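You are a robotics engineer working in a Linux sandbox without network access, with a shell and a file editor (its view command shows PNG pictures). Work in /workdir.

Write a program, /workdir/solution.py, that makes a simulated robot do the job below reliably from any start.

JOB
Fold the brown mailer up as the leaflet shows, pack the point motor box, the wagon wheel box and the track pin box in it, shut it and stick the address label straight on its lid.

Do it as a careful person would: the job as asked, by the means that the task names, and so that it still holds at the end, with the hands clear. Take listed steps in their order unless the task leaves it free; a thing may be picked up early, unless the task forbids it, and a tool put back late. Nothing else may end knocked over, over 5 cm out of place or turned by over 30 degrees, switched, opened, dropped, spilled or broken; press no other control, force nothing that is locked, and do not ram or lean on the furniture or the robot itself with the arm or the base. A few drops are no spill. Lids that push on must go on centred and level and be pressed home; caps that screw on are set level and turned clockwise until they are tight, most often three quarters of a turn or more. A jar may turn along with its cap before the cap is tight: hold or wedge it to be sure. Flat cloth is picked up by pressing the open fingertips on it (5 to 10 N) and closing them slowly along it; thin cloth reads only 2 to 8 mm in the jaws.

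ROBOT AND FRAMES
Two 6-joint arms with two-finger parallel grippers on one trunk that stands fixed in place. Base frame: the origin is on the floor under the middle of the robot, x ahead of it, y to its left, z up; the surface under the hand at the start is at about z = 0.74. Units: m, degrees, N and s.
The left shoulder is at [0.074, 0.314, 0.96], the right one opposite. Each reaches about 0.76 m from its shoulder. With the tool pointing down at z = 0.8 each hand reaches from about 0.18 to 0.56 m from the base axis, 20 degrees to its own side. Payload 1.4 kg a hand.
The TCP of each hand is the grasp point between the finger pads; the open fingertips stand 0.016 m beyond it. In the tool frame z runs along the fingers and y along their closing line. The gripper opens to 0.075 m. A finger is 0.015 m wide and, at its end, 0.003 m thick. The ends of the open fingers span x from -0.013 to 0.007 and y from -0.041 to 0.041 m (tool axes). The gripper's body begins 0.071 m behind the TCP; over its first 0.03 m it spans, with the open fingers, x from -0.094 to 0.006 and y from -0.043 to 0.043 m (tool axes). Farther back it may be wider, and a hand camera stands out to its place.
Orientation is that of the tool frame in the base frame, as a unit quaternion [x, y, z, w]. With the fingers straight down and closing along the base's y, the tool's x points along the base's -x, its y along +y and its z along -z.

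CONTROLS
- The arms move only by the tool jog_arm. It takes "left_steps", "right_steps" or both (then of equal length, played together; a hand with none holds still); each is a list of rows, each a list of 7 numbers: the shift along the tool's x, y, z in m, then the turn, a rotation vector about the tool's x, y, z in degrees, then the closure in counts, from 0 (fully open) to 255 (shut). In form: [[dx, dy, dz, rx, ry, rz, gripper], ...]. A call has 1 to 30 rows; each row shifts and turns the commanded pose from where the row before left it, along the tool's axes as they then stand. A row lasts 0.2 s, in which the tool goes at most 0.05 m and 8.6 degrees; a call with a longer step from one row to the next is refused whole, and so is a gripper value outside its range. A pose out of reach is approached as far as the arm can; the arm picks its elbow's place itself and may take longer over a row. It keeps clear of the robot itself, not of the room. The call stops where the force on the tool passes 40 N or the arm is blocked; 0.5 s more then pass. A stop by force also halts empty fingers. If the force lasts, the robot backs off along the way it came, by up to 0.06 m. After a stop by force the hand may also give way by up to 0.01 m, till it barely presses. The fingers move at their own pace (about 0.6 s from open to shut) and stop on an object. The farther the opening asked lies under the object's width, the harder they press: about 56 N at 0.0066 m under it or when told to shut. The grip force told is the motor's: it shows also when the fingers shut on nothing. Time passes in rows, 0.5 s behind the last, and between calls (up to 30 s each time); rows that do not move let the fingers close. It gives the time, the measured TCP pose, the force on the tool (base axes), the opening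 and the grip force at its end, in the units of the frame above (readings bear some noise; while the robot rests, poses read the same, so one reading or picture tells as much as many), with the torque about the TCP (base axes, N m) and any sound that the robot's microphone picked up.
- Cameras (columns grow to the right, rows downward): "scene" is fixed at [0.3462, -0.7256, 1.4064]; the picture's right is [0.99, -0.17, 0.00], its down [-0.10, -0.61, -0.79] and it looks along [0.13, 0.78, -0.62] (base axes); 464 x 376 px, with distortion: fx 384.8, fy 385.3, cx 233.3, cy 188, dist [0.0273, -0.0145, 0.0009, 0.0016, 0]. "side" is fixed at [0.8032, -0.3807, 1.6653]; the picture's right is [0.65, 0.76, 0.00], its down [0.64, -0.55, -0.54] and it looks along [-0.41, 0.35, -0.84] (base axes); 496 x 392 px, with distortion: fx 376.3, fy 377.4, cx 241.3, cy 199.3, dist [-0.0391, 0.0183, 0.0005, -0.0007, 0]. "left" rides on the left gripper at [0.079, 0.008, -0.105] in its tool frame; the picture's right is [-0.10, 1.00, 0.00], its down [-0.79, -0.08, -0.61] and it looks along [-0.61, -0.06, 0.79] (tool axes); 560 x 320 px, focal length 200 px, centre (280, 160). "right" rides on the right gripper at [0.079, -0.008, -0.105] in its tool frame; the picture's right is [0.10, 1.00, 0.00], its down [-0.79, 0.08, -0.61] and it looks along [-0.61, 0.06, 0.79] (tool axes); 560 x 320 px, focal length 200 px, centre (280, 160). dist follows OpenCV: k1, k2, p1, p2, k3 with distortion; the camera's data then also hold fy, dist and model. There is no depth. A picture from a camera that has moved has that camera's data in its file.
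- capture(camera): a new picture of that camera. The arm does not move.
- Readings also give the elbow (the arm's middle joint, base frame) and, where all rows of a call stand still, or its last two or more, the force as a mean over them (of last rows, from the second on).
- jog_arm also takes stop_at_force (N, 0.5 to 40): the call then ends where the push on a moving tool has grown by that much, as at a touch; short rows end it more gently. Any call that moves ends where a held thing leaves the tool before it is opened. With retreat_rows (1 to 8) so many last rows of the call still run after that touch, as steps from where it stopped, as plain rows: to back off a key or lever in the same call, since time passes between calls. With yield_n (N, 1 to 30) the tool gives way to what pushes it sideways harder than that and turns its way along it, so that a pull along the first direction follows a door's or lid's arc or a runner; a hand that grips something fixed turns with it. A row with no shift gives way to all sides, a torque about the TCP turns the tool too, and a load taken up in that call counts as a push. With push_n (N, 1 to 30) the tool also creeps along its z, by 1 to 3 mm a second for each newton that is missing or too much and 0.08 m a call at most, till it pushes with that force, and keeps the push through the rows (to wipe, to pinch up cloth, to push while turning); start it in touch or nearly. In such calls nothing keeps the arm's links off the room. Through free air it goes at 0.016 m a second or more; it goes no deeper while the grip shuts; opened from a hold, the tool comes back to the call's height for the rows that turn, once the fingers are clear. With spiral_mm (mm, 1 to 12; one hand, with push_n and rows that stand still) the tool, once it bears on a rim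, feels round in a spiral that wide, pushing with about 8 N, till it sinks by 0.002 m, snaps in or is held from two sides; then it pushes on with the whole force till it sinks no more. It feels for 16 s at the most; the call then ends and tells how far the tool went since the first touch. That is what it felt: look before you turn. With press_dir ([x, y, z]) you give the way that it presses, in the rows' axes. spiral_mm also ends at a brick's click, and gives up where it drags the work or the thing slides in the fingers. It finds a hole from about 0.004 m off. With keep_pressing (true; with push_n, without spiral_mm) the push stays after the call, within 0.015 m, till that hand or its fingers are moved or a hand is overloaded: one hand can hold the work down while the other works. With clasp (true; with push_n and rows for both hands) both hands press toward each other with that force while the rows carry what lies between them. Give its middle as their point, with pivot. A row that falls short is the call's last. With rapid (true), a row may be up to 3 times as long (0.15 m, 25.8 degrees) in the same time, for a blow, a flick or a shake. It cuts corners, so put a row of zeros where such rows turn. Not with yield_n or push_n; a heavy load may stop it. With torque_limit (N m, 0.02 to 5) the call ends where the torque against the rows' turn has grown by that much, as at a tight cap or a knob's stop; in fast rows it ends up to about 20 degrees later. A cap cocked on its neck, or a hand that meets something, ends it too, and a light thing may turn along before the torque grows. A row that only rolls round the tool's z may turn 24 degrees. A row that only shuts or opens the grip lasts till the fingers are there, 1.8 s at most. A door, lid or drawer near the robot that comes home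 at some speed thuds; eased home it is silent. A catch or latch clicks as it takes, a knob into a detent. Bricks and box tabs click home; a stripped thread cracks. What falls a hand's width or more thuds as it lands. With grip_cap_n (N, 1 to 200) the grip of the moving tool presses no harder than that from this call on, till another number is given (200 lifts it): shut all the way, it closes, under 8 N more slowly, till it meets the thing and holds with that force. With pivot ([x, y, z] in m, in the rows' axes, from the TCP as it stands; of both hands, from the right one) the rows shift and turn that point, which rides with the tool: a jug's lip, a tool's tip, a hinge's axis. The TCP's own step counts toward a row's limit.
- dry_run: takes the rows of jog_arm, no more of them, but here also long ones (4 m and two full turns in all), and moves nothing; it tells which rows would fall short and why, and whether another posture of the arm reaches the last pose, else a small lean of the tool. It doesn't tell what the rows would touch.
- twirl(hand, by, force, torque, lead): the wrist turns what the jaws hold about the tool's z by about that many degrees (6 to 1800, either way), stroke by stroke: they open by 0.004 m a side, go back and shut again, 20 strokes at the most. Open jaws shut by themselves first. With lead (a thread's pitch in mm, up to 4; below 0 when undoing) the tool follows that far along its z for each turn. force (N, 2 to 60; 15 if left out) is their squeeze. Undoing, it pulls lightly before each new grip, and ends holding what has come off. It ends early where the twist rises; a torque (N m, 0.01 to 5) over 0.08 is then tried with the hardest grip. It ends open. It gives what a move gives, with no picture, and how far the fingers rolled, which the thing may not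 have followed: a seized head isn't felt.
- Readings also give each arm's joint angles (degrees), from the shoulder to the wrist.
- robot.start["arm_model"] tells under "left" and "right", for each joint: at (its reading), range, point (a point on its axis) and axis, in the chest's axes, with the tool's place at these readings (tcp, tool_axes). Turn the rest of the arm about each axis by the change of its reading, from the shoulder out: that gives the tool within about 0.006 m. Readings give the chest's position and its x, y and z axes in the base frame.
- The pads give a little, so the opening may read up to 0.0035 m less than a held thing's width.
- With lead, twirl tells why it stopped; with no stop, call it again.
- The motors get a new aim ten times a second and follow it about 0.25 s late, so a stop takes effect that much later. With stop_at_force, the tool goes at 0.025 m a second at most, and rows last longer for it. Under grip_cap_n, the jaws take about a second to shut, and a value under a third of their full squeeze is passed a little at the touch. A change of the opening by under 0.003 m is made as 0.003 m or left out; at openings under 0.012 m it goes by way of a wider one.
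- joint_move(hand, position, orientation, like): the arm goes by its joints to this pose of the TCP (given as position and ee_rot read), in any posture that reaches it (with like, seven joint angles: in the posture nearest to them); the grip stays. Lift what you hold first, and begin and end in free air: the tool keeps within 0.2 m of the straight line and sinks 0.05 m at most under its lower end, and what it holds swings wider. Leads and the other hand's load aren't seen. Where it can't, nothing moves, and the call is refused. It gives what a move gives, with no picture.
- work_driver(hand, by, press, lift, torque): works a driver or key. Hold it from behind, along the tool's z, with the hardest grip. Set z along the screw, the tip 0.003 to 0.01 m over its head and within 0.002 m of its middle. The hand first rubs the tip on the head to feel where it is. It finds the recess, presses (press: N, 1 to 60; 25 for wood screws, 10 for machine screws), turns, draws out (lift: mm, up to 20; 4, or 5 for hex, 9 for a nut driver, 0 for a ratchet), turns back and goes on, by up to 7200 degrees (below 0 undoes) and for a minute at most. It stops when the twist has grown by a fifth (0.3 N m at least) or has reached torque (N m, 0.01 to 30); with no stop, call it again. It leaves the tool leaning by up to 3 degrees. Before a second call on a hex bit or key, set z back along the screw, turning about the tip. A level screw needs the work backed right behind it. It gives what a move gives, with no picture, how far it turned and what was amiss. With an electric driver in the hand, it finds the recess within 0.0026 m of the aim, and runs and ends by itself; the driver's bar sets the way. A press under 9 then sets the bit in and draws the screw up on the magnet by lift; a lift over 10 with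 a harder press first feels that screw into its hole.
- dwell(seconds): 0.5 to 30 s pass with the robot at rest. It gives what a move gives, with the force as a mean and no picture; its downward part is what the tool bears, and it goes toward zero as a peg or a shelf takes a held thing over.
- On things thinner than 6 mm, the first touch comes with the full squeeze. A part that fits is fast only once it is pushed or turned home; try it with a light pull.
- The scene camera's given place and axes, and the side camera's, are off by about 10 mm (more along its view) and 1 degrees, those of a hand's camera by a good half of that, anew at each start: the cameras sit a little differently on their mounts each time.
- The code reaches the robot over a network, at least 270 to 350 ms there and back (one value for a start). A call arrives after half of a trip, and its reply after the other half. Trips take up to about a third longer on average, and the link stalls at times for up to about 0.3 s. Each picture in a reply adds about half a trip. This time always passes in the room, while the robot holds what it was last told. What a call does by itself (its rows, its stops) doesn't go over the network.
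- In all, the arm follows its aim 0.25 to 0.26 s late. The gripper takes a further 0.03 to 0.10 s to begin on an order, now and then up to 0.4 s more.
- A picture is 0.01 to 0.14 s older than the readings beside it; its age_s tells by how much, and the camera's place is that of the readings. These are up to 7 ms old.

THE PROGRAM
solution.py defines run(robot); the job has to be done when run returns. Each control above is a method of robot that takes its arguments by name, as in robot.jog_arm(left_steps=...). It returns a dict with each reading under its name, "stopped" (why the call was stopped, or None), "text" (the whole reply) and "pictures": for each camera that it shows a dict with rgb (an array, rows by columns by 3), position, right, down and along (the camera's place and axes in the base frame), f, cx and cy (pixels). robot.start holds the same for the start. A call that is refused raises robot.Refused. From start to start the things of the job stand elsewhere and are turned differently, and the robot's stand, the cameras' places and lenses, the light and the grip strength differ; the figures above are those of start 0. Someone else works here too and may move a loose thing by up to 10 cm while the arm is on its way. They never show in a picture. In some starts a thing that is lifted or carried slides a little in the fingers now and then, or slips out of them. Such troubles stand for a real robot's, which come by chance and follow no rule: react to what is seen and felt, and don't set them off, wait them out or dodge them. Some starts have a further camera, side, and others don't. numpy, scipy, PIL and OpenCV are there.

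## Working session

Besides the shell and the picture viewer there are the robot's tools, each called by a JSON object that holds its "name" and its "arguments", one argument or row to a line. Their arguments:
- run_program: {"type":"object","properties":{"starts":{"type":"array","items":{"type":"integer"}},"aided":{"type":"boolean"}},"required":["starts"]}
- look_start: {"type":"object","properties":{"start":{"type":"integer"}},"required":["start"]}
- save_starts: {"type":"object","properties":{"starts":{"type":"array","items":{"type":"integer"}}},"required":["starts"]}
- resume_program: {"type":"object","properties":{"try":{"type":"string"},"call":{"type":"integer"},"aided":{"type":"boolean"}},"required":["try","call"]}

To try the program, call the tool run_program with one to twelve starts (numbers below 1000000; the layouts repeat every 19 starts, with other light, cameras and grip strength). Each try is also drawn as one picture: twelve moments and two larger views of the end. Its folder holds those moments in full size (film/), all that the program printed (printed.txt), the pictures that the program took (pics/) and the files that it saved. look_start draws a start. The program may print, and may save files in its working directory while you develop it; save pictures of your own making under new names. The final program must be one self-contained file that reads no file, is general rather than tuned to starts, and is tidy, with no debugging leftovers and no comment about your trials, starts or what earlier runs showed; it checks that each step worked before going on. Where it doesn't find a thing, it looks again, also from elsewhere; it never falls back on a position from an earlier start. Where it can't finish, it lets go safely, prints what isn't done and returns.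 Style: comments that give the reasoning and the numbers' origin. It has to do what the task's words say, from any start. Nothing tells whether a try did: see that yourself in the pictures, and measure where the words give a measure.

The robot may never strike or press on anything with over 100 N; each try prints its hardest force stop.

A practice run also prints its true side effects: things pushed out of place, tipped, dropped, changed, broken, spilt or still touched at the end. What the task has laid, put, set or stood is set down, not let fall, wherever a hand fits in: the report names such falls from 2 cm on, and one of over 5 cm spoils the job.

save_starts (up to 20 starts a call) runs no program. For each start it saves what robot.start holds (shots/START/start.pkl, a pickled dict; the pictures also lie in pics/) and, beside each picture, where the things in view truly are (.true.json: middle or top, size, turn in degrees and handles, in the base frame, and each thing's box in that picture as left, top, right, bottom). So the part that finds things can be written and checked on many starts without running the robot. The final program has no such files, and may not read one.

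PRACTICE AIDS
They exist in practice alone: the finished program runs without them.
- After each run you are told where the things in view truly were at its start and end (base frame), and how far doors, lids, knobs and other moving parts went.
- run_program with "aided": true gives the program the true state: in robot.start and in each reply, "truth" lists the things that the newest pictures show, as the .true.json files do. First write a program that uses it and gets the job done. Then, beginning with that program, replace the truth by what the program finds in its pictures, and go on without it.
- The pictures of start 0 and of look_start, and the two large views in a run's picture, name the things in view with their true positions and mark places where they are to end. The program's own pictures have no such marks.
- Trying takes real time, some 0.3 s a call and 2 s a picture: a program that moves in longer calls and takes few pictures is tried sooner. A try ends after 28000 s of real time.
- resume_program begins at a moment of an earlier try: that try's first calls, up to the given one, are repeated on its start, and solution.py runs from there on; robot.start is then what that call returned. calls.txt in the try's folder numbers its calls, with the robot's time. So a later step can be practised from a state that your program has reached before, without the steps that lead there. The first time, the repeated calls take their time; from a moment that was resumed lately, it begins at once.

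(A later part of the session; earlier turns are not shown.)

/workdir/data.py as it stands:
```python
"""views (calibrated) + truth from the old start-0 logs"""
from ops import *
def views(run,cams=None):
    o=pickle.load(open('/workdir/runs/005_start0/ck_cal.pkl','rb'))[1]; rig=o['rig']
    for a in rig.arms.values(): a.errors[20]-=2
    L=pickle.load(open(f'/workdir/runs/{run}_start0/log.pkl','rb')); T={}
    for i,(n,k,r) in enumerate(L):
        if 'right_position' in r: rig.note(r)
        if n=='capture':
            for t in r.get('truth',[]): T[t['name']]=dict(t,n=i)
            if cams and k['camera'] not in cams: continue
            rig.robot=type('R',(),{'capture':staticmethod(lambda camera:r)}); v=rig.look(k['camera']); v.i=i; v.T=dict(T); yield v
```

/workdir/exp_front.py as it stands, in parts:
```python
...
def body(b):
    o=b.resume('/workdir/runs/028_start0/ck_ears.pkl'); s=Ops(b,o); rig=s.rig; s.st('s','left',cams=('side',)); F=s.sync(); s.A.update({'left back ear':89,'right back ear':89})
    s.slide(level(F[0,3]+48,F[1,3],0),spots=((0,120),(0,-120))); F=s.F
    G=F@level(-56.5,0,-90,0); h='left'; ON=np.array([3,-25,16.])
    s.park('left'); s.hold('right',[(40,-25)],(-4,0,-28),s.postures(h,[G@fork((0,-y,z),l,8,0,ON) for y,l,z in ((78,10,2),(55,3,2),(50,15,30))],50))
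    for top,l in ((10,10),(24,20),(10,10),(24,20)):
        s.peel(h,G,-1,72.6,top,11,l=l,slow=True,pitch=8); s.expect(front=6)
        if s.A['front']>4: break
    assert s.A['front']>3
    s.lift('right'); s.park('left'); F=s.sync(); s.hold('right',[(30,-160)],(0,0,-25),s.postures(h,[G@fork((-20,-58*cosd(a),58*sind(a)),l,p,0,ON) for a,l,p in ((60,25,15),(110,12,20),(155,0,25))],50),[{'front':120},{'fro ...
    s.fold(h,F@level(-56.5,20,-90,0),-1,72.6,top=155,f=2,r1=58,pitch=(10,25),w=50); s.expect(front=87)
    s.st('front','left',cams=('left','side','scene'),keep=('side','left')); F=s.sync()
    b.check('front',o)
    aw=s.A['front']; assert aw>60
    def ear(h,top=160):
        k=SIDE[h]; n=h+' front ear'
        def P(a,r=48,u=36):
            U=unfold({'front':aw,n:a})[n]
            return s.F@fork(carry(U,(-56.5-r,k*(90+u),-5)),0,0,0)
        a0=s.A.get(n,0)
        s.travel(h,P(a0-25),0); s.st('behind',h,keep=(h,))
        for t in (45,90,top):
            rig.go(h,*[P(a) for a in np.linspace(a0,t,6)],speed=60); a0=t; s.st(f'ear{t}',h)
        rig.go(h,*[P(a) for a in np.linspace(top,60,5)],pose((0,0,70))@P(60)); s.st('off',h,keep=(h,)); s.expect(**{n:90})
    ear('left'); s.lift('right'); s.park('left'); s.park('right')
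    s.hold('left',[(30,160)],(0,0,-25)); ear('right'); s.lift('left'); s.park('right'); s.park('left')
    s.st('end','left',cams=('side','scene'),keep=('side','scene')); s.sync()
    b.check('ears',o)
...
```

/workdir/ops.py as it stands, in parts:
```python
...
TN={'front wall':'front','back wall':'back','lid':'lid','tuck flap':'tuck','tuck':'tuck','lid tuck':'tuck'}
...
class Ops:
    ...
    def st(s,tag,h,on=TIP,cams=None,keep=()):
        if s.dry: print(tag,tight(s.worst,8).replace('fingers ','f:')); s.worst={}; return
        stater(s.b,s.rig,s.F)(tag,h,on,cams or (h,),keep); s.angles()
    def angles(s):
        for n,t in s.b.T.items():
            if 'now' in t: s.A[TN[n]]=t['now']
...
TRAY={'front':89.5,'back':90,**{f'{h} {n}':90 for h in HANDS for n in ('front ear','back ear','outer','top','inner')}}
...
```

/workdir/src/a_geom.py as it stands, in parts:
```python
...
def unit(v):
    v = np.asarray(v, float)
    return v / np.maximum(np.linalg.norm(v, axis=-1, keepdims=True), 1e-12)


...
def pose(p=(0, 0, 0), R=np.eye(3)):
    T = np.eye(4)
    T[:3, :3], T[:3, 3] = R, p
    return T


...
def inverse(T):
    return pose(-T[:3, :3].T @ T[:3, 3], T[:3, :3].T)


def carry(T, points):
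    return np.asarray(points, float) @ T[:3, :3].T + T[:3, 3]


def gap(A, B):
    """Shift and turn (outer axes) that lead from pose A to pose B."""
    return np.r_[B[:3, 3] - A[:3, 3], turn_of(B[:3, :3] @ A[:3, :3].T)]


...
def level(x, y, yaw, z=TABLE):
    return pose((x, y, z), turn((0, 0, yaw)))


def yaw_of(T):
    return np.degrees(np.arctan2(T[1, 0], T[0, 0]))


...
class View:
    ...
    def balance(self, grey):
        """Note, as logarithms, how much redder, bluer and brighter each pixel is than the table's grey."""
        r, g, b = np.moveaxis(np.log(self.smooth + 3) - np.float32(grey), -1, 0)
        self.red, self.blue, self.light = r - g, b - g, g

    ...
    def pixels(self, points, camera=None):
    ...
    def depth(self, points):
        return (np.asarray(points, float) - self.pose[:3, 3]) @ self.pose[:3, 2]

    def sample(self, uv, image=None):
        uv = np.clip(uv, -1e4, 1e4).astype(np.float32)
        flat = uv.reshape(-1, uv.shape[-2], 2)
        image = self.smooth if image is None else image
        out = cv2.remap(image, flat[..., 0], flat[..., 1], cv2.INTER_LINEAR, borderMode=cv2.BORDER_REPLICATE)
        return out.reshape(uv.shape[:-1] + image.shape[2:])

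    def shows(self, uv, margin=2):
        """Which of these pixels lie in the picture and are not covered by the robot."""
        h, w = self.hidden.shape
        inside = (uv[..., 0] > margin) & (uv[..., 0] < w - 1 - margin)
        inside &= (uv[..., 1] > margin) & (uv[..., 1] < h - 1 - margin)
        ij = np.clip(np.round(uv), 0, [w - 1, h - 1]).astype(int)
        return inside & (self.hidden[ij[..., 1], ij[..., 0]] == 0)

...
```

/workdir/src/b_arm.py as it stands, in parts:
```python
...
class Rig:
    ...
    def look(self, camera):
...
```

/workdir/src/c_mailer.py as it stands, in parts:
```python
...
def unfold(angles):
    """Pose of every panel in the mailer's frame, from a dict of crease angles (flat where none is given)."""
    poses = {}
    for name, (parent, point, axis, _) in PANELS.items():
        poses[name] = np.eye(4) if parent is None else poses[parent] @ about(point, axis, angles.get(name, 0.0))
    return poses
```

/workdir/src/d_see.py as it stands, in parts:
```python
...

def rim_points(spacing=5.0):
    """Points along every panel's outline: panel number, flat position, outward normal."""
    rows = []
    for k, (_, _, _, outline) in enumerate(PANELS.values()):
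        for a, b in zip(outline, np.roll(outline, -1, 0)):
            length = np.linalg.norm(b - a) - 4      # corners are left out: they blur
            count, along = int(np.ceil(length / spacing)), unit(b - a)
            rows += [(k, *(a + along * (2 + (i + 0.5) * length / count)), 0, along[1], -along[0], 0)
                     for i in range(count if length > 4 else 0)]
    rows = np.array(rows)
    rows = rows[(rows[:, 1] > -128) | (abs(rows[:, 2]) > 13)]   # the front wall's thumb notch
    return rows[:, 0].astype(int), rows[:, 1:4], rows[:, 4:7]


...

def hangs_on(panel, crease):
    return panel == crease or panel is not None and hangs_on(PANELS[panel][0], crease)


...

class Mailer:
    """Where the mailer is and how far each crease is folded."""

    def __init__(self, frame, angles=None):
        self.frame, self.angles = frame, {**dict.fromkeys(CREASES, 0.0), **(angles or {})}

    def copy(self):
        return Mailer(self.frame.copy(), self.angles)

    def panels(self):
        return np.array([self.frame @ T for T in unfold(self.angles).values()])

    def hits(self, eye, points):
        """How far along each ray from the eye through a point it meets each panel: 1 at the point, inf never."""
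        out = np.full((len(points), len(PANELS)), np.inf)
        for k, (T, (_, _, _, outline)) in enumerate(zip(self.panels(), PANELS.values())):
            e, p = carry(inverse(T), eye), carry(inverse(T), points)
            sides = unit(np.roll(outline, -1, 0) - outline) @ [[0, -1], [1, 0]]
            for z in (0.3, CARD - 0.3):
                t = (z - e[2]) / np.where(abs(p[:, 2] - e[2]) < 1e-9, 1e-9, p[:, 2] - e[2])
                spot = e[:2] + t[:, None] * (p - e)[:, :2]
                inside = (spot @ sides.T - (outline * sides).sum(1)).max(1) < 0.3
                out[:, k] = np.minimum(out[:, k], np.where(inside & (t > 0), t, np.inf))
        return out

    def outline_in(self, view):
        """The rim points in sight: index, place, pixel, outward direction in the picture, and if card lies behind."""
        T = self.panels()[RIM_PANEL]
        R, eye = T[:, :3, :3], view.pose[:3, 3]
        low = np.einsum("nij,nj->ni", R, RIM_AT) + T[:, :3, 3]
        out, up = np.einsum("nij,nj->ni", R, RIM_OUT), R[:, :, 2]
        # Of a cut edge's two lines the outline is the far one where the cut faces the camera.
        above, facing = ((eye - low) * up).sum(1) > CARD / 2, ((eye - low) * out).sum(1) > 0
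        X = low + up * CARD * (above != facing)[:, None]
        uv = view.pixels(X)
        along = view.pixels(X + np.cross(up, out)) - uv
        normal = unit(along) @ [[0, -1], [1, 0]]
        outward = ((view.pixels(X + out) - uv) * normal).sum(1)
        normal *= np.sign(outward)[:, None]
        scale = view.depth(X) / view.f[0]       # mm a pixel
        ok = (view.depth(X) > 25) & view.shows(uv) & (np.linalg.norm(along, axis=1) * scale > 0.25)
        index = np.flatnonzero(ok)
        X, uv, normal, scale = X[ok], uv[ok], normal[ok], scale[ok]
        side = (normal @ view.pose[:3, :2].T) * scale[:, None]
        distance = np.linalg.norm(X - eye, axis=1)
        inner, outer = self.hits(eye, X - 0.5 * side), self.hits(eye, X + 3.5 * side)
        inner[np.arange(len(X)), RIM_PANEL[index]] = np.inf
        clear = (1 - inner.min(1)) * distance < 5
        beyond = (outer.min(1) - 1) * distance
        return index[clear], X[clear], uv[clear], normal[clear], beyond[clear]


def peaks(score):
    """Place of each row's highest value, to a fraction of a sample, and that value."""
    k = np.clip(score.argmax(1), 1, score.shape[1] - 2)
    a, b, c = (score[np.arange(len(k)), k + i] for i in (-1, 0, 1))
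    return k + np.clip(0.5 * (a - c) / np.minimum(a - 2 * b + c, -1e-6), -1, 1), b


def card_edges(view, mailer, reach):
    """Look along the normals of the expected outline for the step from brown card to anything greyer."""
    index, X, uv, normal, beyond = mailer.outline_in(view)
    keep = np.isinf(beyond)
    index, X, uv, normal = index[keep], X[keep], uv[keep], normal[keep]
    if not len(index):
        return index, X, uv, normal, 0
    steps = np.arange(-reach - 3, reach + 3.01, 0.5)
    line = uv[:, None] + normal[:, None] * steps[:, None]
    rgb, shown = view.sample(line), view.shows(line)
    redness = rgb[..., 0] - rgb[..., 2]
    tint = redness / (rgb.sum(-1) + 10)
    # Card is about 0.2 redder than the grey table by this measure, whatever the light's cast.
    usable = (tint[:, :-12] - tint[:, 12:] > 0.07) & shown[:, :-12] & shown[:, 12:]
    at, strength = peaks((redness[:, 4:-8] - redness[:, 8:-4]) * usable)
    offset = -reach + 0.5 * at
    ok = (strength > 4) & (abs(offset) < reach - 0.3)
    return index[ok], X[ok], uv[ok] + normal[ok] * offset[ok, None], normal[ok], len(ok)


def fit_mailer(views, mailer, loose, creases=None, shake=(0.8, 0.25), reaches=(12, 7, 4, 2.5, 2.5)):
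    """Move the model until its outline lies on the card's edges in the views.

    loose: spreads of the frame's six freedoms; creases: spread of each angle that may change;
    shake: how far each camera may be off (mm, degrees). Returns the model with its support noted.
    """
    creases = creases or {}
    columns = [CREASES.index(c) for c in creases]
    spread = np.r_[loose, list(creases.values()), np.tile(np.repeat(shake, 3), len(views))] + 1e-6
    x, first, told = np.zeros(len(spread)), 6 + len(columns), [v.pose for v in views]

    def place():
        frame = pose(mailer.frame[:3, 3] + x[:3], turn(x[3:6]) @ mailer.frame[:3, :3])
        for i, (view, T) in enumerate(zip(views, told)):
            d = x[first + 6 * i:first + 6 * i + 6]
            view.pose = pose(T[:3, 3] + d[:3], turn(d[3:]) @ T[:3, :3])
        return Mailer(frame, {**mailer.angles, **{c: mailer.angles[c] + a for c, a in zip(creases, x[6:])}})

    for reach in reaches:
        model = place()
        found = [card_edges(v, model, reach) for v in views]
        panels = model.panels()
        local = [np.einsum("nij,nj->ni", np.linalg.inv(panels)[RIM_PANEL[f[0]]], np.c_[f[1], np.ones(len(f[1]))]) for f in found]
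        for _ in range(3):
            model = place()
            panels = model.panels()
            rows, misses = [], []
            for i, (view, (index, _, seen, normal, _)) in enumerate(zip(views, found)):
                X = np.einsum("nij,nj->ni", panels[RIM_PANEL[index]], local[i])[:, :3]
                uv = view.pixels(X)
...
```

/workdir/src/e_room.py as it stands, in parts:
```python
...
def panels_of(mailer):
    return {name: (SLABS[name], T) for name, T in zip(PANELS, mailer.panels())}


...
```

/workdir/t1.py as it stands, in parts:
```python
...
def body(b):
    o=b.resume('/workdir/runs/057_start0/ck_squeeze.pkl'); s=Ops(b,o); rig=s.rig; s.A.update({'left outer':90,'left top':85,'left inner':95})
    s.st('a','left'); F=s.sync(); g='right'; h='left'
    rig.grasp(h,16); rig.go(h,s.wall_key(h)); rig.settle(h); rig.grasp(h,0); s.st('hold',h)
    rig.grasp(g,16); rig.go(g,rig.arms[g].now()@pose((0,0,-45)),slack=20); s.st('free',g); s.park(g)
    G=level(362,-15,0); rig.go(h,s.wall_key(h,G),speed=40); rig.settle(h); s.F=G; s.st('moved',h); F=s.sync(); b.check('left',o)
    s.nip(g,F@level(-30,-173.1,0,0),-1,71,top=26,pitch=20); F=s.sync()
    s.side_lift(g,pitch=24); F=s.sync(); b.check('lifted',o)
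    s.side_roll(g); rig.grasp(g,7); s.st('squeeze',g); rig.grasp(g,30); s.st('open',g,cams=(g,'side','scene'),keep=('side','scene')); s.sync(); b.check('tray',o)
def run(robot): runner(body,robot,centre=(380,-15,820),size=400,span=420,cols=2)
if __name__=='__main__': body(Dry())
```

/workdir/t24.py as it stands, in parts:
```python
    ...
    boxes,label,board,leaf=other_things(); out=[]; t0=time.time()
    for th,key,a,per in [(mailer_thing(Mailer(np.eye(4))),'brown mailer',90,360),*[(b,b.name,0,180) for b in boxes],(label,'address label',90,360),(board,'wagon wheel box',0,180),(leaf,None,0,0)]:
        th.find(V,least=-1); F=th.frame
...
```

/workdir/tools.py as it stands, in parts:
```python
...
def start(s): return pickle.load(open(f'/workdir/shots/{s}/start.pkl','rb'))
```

```bash
cd /workdir; cat > t26.py <<'E'
from data import *
F0=pickle.load(open('/workdir/runs/005_start0/ck_cal.pkl','rb'))[1]['M'].frame
def tm(v,base={}):
    m=v.T['brown mailer']; A=dict(base); A.update({TN[n.replace('brown mailer ','')]:t['now'] for n,t in v.T.items() if 'now' in t})
    return Mailer(level(F0[0,3]+m['centre'][0]*1000-381,F0[1,3]+m['centre'][1]*1000+15,yaw_of(F0)+m['yaw']+89),A)
def draw(v,M,k=1):
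    im=cv2.resize((255*(v.rgb/255.)**0.75).astype(np.uint8),None,fx=k,fy=k,interpolation=cv2.INTER_CUBIC)
    if M is not None:
      i,X,uv,n,b=M.outline_in(v)
      for p,bb in zip(uv,b): cv2.circle(im,tuple(int(c) for c in (p+.5)*k),0,(0,255,0) if np.isinf(bb) else (255,0,255) if bb>8 else (0,255,255),-1)
    return im
if __name__=='__main__':
  tiles=[]
  for r,ids,base in (('054',(31,53,122),{}),('060',(19,),TRAY),('070',(131,206),TRAY)):
    for v in views(r):
        if v.i in ids: tiles.append(draw(v,None)[::-1,::-1])
  cv2.imwrite('v/a.png',np.vstack([np.hstack(tiles[i:i+2]) for i in (0,2,4)])[...,::-1])
E
python3 t26.py
```

```text
(no output)
```

View /workdir/v/a.png

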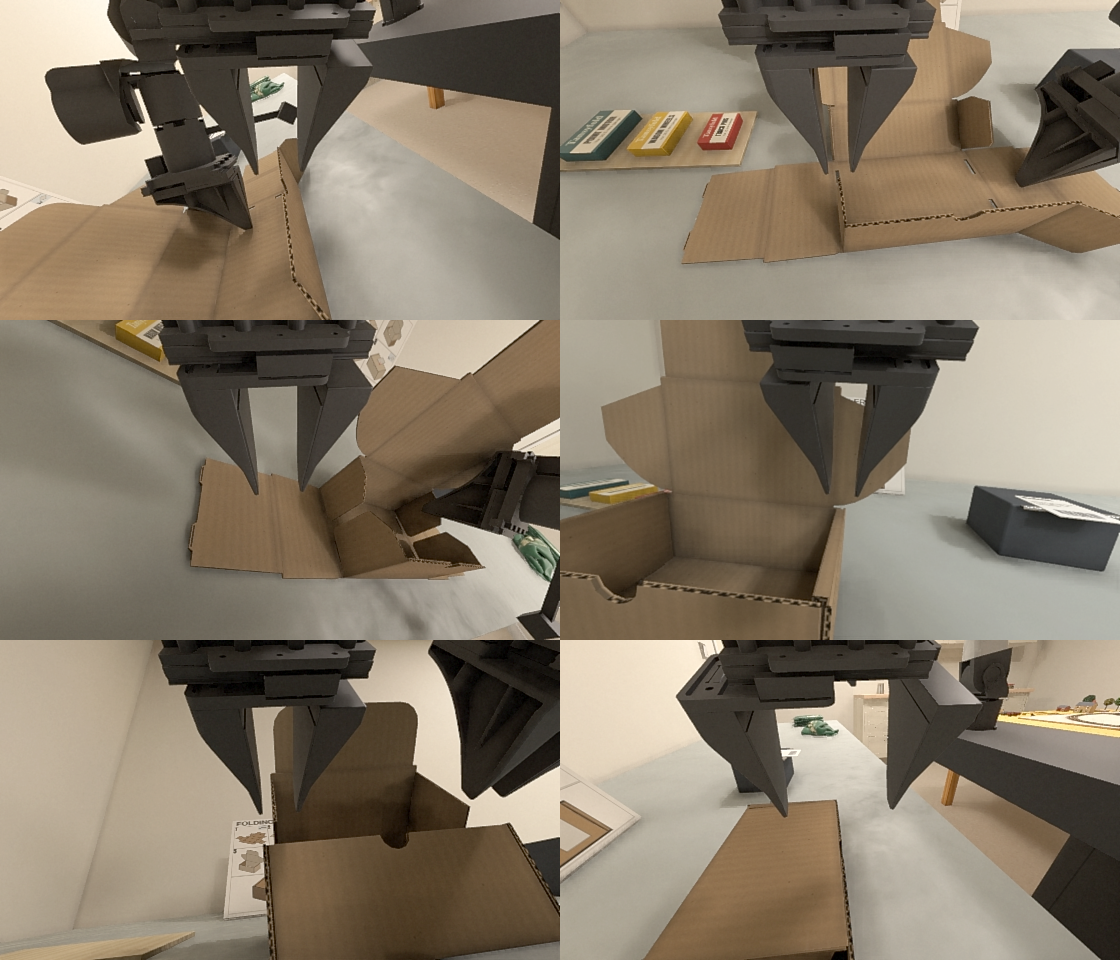

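```bash
cd /workdir; cp -r src src_old; python3 - <<'E'
s=open('src/d_see.py').read()
a=s.index('def rim_points'); b=s.index('def hangs_on')
s=s[:a]+'''def covers(name, points, slack=0.3):
    """Which of these flat points lie on a panel."""
    outline = PANELS[name][3]
    sides = unit(np.roll(outline, -1, 0) - outline) @ [[0, -1], [1, 0]]
    return (sides @ points.T - (outline * sides).sum(1)[:, None]).max(0) < slack


def rim_points(spacing=5.0):
    """Points along every panel's outline: panel number, flat position, outward normal, and if it is a cut."""
    rows = []
    for k, (name, (parent, _, _, outline)) in enumerate(PANELS.items()):
        joined = [n for n in PANELS if n == parent or PANELS[n][0] == name]
        for a, b in zip(outline, np.roll(outline, -1, 0)):
            length = np.linalg.norm(b - a) - 4      # corners are left out: they blur
            count, along = int(np.ceil(length / spacing)), unit(b - a)
            for i in range(count if length > 1 else 0):
                at, out = a + along * (2 + (i + 0.5) * length / count), np.array([along[1], -along[0]])
                if at[0] > -128 or abs(at[1]) > 13:     # not the front wall's thumb notch
                    rows.append((k, *at, 0, *out, 0, not any(covers(n, (at + out)[None])[0] for n in joined)))
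    rows = np.array(rows)
    return rows[:, 0].astype(int), rows[:, 1:4], rows[:, 4:7], rows[:, 7] > 0


RIM_PANEL, RIM_AT, RIM_OUT, RIM_CUT = rim_points()


'''+s[b:]
a=s.index('class Mailer'); b=s.index('def peaks')
s=s[:a]+'''class Mailer:
    """Where the mailer is and how far each crease is folded."""

    def __init__(self, frame, angles=None):
        self.frame, self.angles = frame, {**dict.fromkeys(CREASES, 0.0), **(angles or {})}
        self.panels = np.array([frame @ T for T in unfold(self.angles).values()])

    def folded(self, angles):
        return Mailer(self.frame, {**self.angles, **angles})

    def panel(self, name):
        return self.panels[list(PANELS).index(name)]

    def hits(self, eye, points):
        """How far along each ray from the eye through a point it meets each panel: 1 at the point, inf never."""
        out = np.full((len(PANELS), len(points)), np.inf)
        for k, (T, name) in enumerate(zip(self.panels, PANELS)):
            e, ray = carry(inverse(T), eye), (points - eye) @ T[:3, :3]
            for z in (0.3, CARD - 0.3):
                t = (z - e[2]) / np.where(abs(ray[:, 2]) < 1e-9, 1e-9, ray[:, 2])
                out[k] = np.minimum(out[k], np.where(covers(name, e[:2] + t[:, None] * ray[:, :2]) & (t > 0), t, np.inf))
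        return out.T

    def outline_in(self, view):
        """The rim points in sight: index, place, pixel, steps out and along, the cut's width, and the way to card behind."""
        T = self.panels[RIM_PANEL]
        R, eye = T[:, :3, :3], view.pose[:3, 3]
        low = np.einsum("nij,nj->ni", R, RIM_AT) + T[:, :3, 3]
        out, up = np.einsum("nij,nj->ni", R, RIM_OUT), R[:, :, 2]
        # Of a cut's two lines the outline is the far one where the cut faces the camera.
        above, facing = ((eye - low) * up).sum(1) > CARD / 2, ((eye - low) * out).sum(1) > 0
        X = low + up * CARD * (above != facing)[:, None]
        uv = view.pixels(X)
        along = view.pixels(X + np.cross(up, out)) - uv
        normal = unit(along) @ [[0, -1], [1, 0]]
        normal *= np.sign(((view.pixels(X + out) - uv) * normal).sum(1))[:, None]
        band = abs(((view.pixels(low + up * CARD) - view.pixels(low)) * normal).sum(1)) * facing * RIM_CUT
        scale = view.depth(X) / view.f[0]       # mm a pixel
        index = np.flatnonzero((view.depth(X) > 25) & view.shows(uv) & (np.linalg.norm(along, axis=1) * scale > 0.25))
        at, side = X[index], (normal[index] @ view.pose[:3, :2].T) * scale[index, None]
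        inner, outer = np.split(self.hits(eye, np.r_[at - 0.5 * side, at + 3.5 * side]), 2)
        inner[np.arange(len(at)), RIM_PANEL[index]] = np.inf
        distance = np.linalg.norm(at - eye, axis=1)
        clear = (1 - inner.min(1)) * distance < 3.5
        beyond, index = ((outer.min(1) - 1) * distance)[clear], index[clear]
        band[band < 1.6] = 0        # a narrower cut drowns in the picture's blur
        X = np.where(band[:, None] > 0, low + up * CARD / 2, X)[index]
        return index, X, view.pixels(X), normal[index], along[index], band[index], beyond


'''+s[b:]
a=s.index('def card_edges'); b=s.index('def fit_mailer')
s=s[:a]+'''def card_edges(view, mailer, reach):
    """Look along the normals of the expected outline for the card's edges; says too how many were expected.

    A cut that faces the camera shows as a dark band, card before anything greyer as a step in
    redness, and card before other card as a step in brightness.
    """
    outline = mailer.outline_in(view)
    keep = (outline[6] > 6) | (outline[5] > 0) & (outline[6] > -2)
    index, X, uv, normal, along, band, beyond = (a[keep] for a in outline)
    if not len(index):
        return index, X, uv, normal, 0
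    line = uv[:, None] + normal[:, None] * np.arange(-reach, reach + 0.01, 0.5)[:, None]

    def colour(offset, spread=(0.0,)):
        at = line + (normal * np.reshape(offset, (-1, 1)))[:, None]
        return sum(view.sample(at + s * along[:, None], view.even) for s in spread) / len(spread)

    def tint(c):
        return np.log(c[..., 0] / c[..., 2])

    flutes = (-2.8, -0.9, 0.9, 2.8)     # mm along the edge, to even out one flute
    inside, outside = colour(-band / 2 - 3), colour(band / 2 + 3)
    near, far = colour(-band / 2 - 1, flutes), colour(band / 2 + 1, flutes)
    # Card is about 0.46 redder than the table by this measure, whatever the light's cast.
    is_card, stands_out = abs(tint(inside) - 0.6) < 0.38, tint(inside) - tint(outside) > 0.15
    dark = np.log(np.minimum(near[..., 1], far[..., 1]) / colour(0 * band, flutes)[..., 1]) / 0.12
    step = np.log(near[..., 1] / far[..., 1])
    redder = (near - far) @ np.float32([1, 0, -1]) / (0.025 * (near + far)[..., 1])
    score = np.where(band[:, None] > 0, dark * (is_card | (tint(outside) > 0.22)),
                     np.where(np.isinf(beyond)[:, None], redder * stands_out, abs(step) / 0.12 * (tint(outside) > 0.22)) * is_card)
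    at, strength = peaks(score * view.shows(line - 3 * normal[:, None]) * view.shows(line + 3 * normal[:, None]))
    offset = 0.5 * at - reach
    ok = (strength > 1) & (abs(offset) < reach - 0.3)
    view.dbg = (np.where(band > 0, 0, np.where(np.isinf(beyond), 1, 2)), offset, ok, uv, normal)
    return index[ok], X[ok], uv[ok] + normal[ok] * offset[ok, None], normal[ok], len(ok)


'''+s[b:]
s=s.replace('model.panels()','model.panels')
open('src/d_see.py','w').write(s)
s=open('src/a_geom.py').read()
s=s.replace('''        r, g, b = np.moveaxis(np.log(self.smooth + 3) - np.float32(grey), -1, 0)
''','''        self.even = (self.smooth + 3) * np.exp(-np.float32(grey))
        r, g, b = np.moveaxis(np.log(self.even), -1, 0)
''')
open('src/a_geom.py','w').write(s)
s=open('src/e_room.py').read(); open('src/e_room.py','w').write(s.replace('mailer.panels()','mailer.panels'))
E
cat > t27.py <<'E'
from t26 import *
EARS={'left back ear':89,'right back ear':89}
B2={**EARS,'back':37,'front':88,'left front ear':90,'right front ear':90}
BASE={'049':EARS,'054':{**EARS,'back':35},'057':{**B2,'back':90},'058':{**B2,'back':90,'left outer':90,'left top':85,'left inner':95},'060':TRAY,'070':TRAY}
def groups(r):
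    g=[]
    for v in views(r):
        if g and v.i>g[-1].i+1: yield g; g=[]
        g.append(v)
    yield g
def dbg(v,k=1):
    im=cv2.resize((255*(v.rgb/255.)**0.75).astype(np.uint8),None,fx=k,fy=k,interpolation=cv2.INTER_CUBIC)
    for t,o,ok,uv,n in zip(*v.dbg): cv2.circle(im,tuple(int(c) for c in (uv+n*o*ok+.5)*k),1 if k>1 else 0,[(0,255,255),(0,255,0),(255,0,255)][t] if ok and abs(o)<1 else (255,0,0),-1)
    return im
if __name__=='__main__':
  dice=np.random.default_rng(0); tiles=[]; stat=[]
  for r in BASE:
    for g in groups(r):
        T=tm(g[-1],BASE[r]); loose={n:8 for n,a in T.angles.items() if abs(a)>3}
        M=Mailer(T.frame@level(*dice.normal(0,(2,2,.8)),0),{n:a+dice.normal(0,4)*(n in loose) for n,a in T.angles.items()})
        t0=time.time(); f=fit_mailer(g,M,(4,4,0,0,0,2),loose,shake=(2,.5))
        d=gap(T.frame,f.frame); err={n:f.angles[n]-T.angles[n] for n in loose if f.doubt[n]<2.5}
        for v in g:
            if hasattr(v,'dbg'): stat.append(np.c_[v.dbg[:3]])
        bad=' '.join(f"{n.replace('left ','L').replace('right ','R')}={T.angles[n]:.0f}{e:+.0f}" for n,e in err.items() if abs(e)>3)
        if bad or f.share<.6: print(r,g[0].i,'+'.join(v.name[:2] for v in g),d[[0,1,5]],f'{f.share:.2f} {f.met} n{len(err)}',bad)
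        if (r,g[0].i) in (('054',31),('054',53),('054',122),('060',19),('070',131),('070',206)): tiles.append(dbg(g[0])[::-1,::-1])
  S=np.vstack(stat)
  for t in range(3): m=S[:,0]==t; ok=m&(S[:,2]>0); print(t,m.sum(),ok.sum()/m.sum(),np.percentile(S[ok,1],[10,25,50,75,90]))
  print(time.time()-t0)
  cv2.imwrite('v/a.png',np.vstack([np.hstack(tiles[i:i+2]) for i in (0,2,4)])[...,::-1])
E
python3 t27.py
```

```text
049 30 ri [ 0.2 -0.5  0.5] 0.44 48 n1 
049 106 le [-0.8  0.4  0. ] 0.59 160 n3 
049 130 si+sc [ 0.1 -2.6  0.5] 0.66 500 n3 Rback ear=88-11
054 12 le [ 2.8  0.  -0.7] 0.06 5 n0 
054 28 le [-0.1 -0.1  0.5] 0.09 20 n2 front=156+6
054 31 le [-1.2  2.6  0.2] 0.01 1 n0 
054 44 le [ 2.8 -0.9 -0.2] 0.00 0 n0 
054 46 le [ 2.4 -3.4  0.2] 0.06 14 n1 
054 49 le [ 1.3 -0.5  0.9] 0.20 24 n2 
054 53 le [0.2 1.5 1. ] 0.03 9 n0 
054 69 ri [ 0.2 -1.6  0.8] 0.78 113 n3 front=89-5
054 78 ri [-0.2 -0.8  1. ] 0.80 249 n6 Rback ear=88+5
054 87 le [-1.6  0.6  1. ] 0.09 12 n1 
054 94 le [-0.6  0.6  0.2] 0.15 41 n2 front=88+4
054 107 le [ 1.5 -0.2  1.2] 0.02 2 n0 
054 116 ri+si [-3.   1.2  0.3] 0.68 299 n4 front=88+3 Rback ear=89+4
054 122 le [ 2.4 -4.2  3.6] 0.09 40 n2 back=89-4
054 124 le [ 0.7 -0.4  0.2] 0.10 41 n2 back=89+3
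054 126 le+si [-3.   1.3  0.8] 0.41 264 n2 
054 131 le [ 4.1 -1.6 -2.2] 0.08 24 n1 
054 135 le [-1.3  0.4 -0.3] 0.07 17 n1 
054 137 le [-1.9  2.   0. ] 0.02 4 n0 
054 139 le [ 0.5  0.1 -0.6] 0.02 4 n0 
054 141 le [ 1.2 -0.7 -0. ] 0.01 1 n0 
054 143 le [-1.   0.5  0.1] 0.07 15 n0 
057 6 le [-2.7 -0.8 -0.3] 0.66 143 n5 Lfront ear=90-9
057 8 le [-2.4  0.1  0.3] 0.64 131 n4 Lback ear=89-5
057 12 le [-2.1  2.1 -0.2] 0.64 174 n4 Rfront ear=89-3
057 14 le [-1.7  1.4  0.2] 0.57 111 n4 Louter=90+6
057 16 le [0.3 1.4 0.8] 0.66 112 n3 Louter=90+8
057 18 le [-1.5  0.8  0.4] 0.65 93 n4 front=88+6 Lfront ear=90-4 Louter=90+4
058 1 le [ 0.3 -1.1  0.8] 0.81 97 n3 front=88+3
058 6 le [-0.3  0.5  0.7] 0.78 114 n4 Rfront ear=89-4
058 9 ri [-0.3  1.2  0.4] 0.56 75 n3 Rback ear=89+9
058 13 le [-1.2  0.3  0.1] 0.74 128 n5 Lfront ear=90-4 Louter=90+4
058 29 ri [0.3 1.2 0. ] 0.61 214 n5 Rfront ear=89-5
058 31 ri [-0.2  1.4 -0. ] 0.66 226 n5 Rfront ear=89-4
058 33 ri+si [-1.3  1.5  0.1] 0.60 321 n6 Rback ear=89-4
058 38 ri [ 0.1  2.6 -0.8] 0.28 70 n4 Router=78+9
058 44 ri [-1.   0.1  1. ] 0.60 148 n5 Rfront ear=89-4
058 46 ri [-1.1  0.   1.1] 0.42 118 n5 Rback ear=89+5 Router=88+7
058 48 ri [-2.5 -2.6  1.3] 0.50 139 n5 Router=89+10
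058 50 ri [-2.2  0.5 -0. ] 0.55 139 n4 
058 52 ri [-0.9 -0.9  0.3] 0.57 139 n4 
058 54 ri [-1.7 -1.3  0.6] 0.59 122 n3 front=88+9
058 56 ri [-1.5  0.9  0.6] 0.54 120 n5 Rfront ear=90-7 Router=90+7
058 58 ri+si+sc [-0.6 -1.1  0.6] 0.59 427 n5 Rfront ear=90-7
060 7 ri [-0.5 -0.4  0.1] 0.71 89 n3 Rfront ear=90+4
060 9 ri [-1.1  1.3  0.3] 0.70 76 n2 Router=90+3
060 11 ri [0.5 0.8 0.1] 0.66 71 n3 Rfront ear=90-4 Router=90+4
060 15 ri [ 0.1 -0.9  0.3] 0.67 63 n3 Rfront ear=90-3
060 19 ri [-0.3 -0.5 -0. ] 0.55 128 n5 Rfront ear=90-5 Rback ear=90+13
060 26 le [-0.2  0.1  0.3] 0.76 85 n3 Lfront ear=90-4 Louter=90+3
060 28 le [0.2 0.2 0.4] 0.65 91 n2 Lfront ear=90+3
060 32 le [-1.2  0.2  0.3] 0.81 76 n2 Lfront ear=90-6
060 36 le [-0.3  0.6 -0.2] 0.58 170 n6 Lfront ear=90+8 Router=90-8
060 38 si+sc [-0.5  0.2 -0.6] 0.62 285 n4 front=89+3
070 13 le [1.  1.  0.4] 0.69 217 n6 Lfront ear=90-4 Lback ear=90-4
070 21 le [-4.  -0.9  1.2] 0.00 0 n0 
070 36 le [ 1.6 -0.1  0.6] 0.61 121 n6 front=89-7 Lback ear=90+8
070 46 le [-1.6  0.8 -1. ] 0.00 0 n0 
070 59 le [-0.2  2.   0.6] 0.66 159 n5 front=89-3 Ltop=90-5 Router=90+6
070 71 le [-0.5  1.5  0.1] 0.00 0 n0 
070 74 le [-0.2  1.   0.9] 0.71 143 n5 Rfront ear=90+5
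070 81 le [-0.   0.9  0.7] 0.54 163 n4 front=89-4 Louter=90-3 Router=90-5
070 110 le [-1.7 -2.3 -0.2] 0.74 193 n4 Lback ear=90-8
070 112 le+ri [-2.9 -1.5  0.3] 0.69 221 n6 lid=60+4 Rfront ear=90-9
070 115 le+ri [ 2.3 -1.4  0. ] 0.54 248 n5 
070 118 le+ri [ 1.  -2.9 -1. ] 0.26 90 n7 Rfront ear=90-5 Router=90+9
070 121 le+ri [-1.3  1.  -0.6] 0.45 104 n4 Lfront ear=90-5 Louter=90+4
070 124 le+ri+si [-3.9  0.2  0. ] 0.69 270 n5 lid=43-5 Lfront ear=90-5
070 128 le+ri [-2.9 -0.2  0.8] 0.50 119 n5 Louter=90+4 Router=90-3
070 131 le+ri+si [-0.6  0.   0.1] 0.65 497 n8 front=90-5
070 142 ri [-2.4 -2.   0.8] 0.64 75 n4 front=90+6
070 149 le [-2.  -0.8 -0.2] 0.61 145 n7 Lfront ear=90-6 Lwing=88+5
070 151 le+si [-1.8  0.8  0.1] 0.51 255 n7 front=90-5 back=90+5 lid=44-6 tuck=58+5 Lwing=88+3
070 154 le+si [-1.1  0.8 -0.1] 0.44 190 n6 front=90-4 lid=45+7
070 161 le+si [-1.   1.1  0. ] 0.68 478 n9 tuck=45+5 Lfront ear=90-9 Lback ear=90-8
070 179 le+si [-4.1 -1.4  0.1] 0.38 88 n4 back=91+6 Louter=90+6
070 189 le+si [-0.9  4.1  0.9] 0.66 193 n6 front=90+5 lid=51+3 Lwing=88+12
070 194 le+si [0.  3.2 0.3] 0.56 177 n5 tuck=116+9
070 199 le [1.  0.6 0.3] 0.43 75 n2 tuck=108-6
070 206 le+si [-3.8 -3.5  0.1] 0.77 389 n5 Router=90+8
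070 213 le [-0.3 -0.1  0.1] 0.73 220 n6 tuck=93-5
070 221 le [-0.3  0.7  0.1] 0.70 204 n6 front=89+6
070 225 le [-0.6 -0.3  0. ] 0.69 184 n6 front=89-5
070 227 si [-2.   0.7 -0.4] 0.78 297 n6 Rback ear=90-6 Router=90+10
0 5312 0.4250753012048193 [-0.8 -0.2 -0.   0.2  0.7]
1 22106 0.7988781326336741 [-0.5 -0.2 -0.   0.3  0.8]
2 7288 0.4663830954994512 [-1.1 -0.4 -0.   0.3  1.1]
0.0578303337097168
```

```bash
cd /workdir; python3 - <<'E'
s=open('data.py').read()
s=s.replace("    L=pickle","""    st=pickle.load(open('/workdir/shots/0/start.pkl','rb')); r0=Rig(type('R',(),{'start':st,'capture':staticmethod(lambda camera:st)})); [r0.look(c) for c in st['pictures']]; rig.greys=r0.greys
    L=pickle""")
open('data.py','w').write(s)
s=open('t27.py').read()
s=s.replace("if bad or f.share<.6: print","E.extend(err.values()); D.append(np.r_[d[[0,1,5]],f.share])\n        if f.share<.42 and f.met: print").replace("stat=[]","stat=[]; E=[]; D=[]").replace("  print(time.time()-t0)","  print(len(E),np.percentile(np.abs(E),[50,80,95]),np.percentile(np.abs(D),[10,50,90],axis=0).round(2).tolist())")
open('t27.py','w').write(s)
E
python3 t27.py
```

```text
058 38 ri [ 0.3  2.5 -0.8] 0.27 66 n4 Router=78+9
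058 46 ri [-1.1  0.   1.1] 0.42 116 n5 Rback ear=89+6 Router=88+7
070 118 le+ri [ 0.6 -3.  -1.4] 0.26 85 n6 Rfront ear=90-4 Router=90+10
070 179 le+si [-4.1 -1.6  0. ] 0.38 89 n4 back=91+6 Louter=90+6
0 5263 0.5052251567547026 [-0.6 -0.2  0.   0.2  0.7]
1 22043 0.8922560450029487 [-0.5 -0.2 -0.   0.3  0.8]
2 7265 0.5274604267033723 [-1.1 -0.4 -0.   0.3  1. ]
510 [1.  3.1 6.7] [[0.14, 0.19, 0.07, 0.53], [0.81, 0.91, 0.42, 0.68], [2.39, 2.15, 0.95, 0.81]]
```

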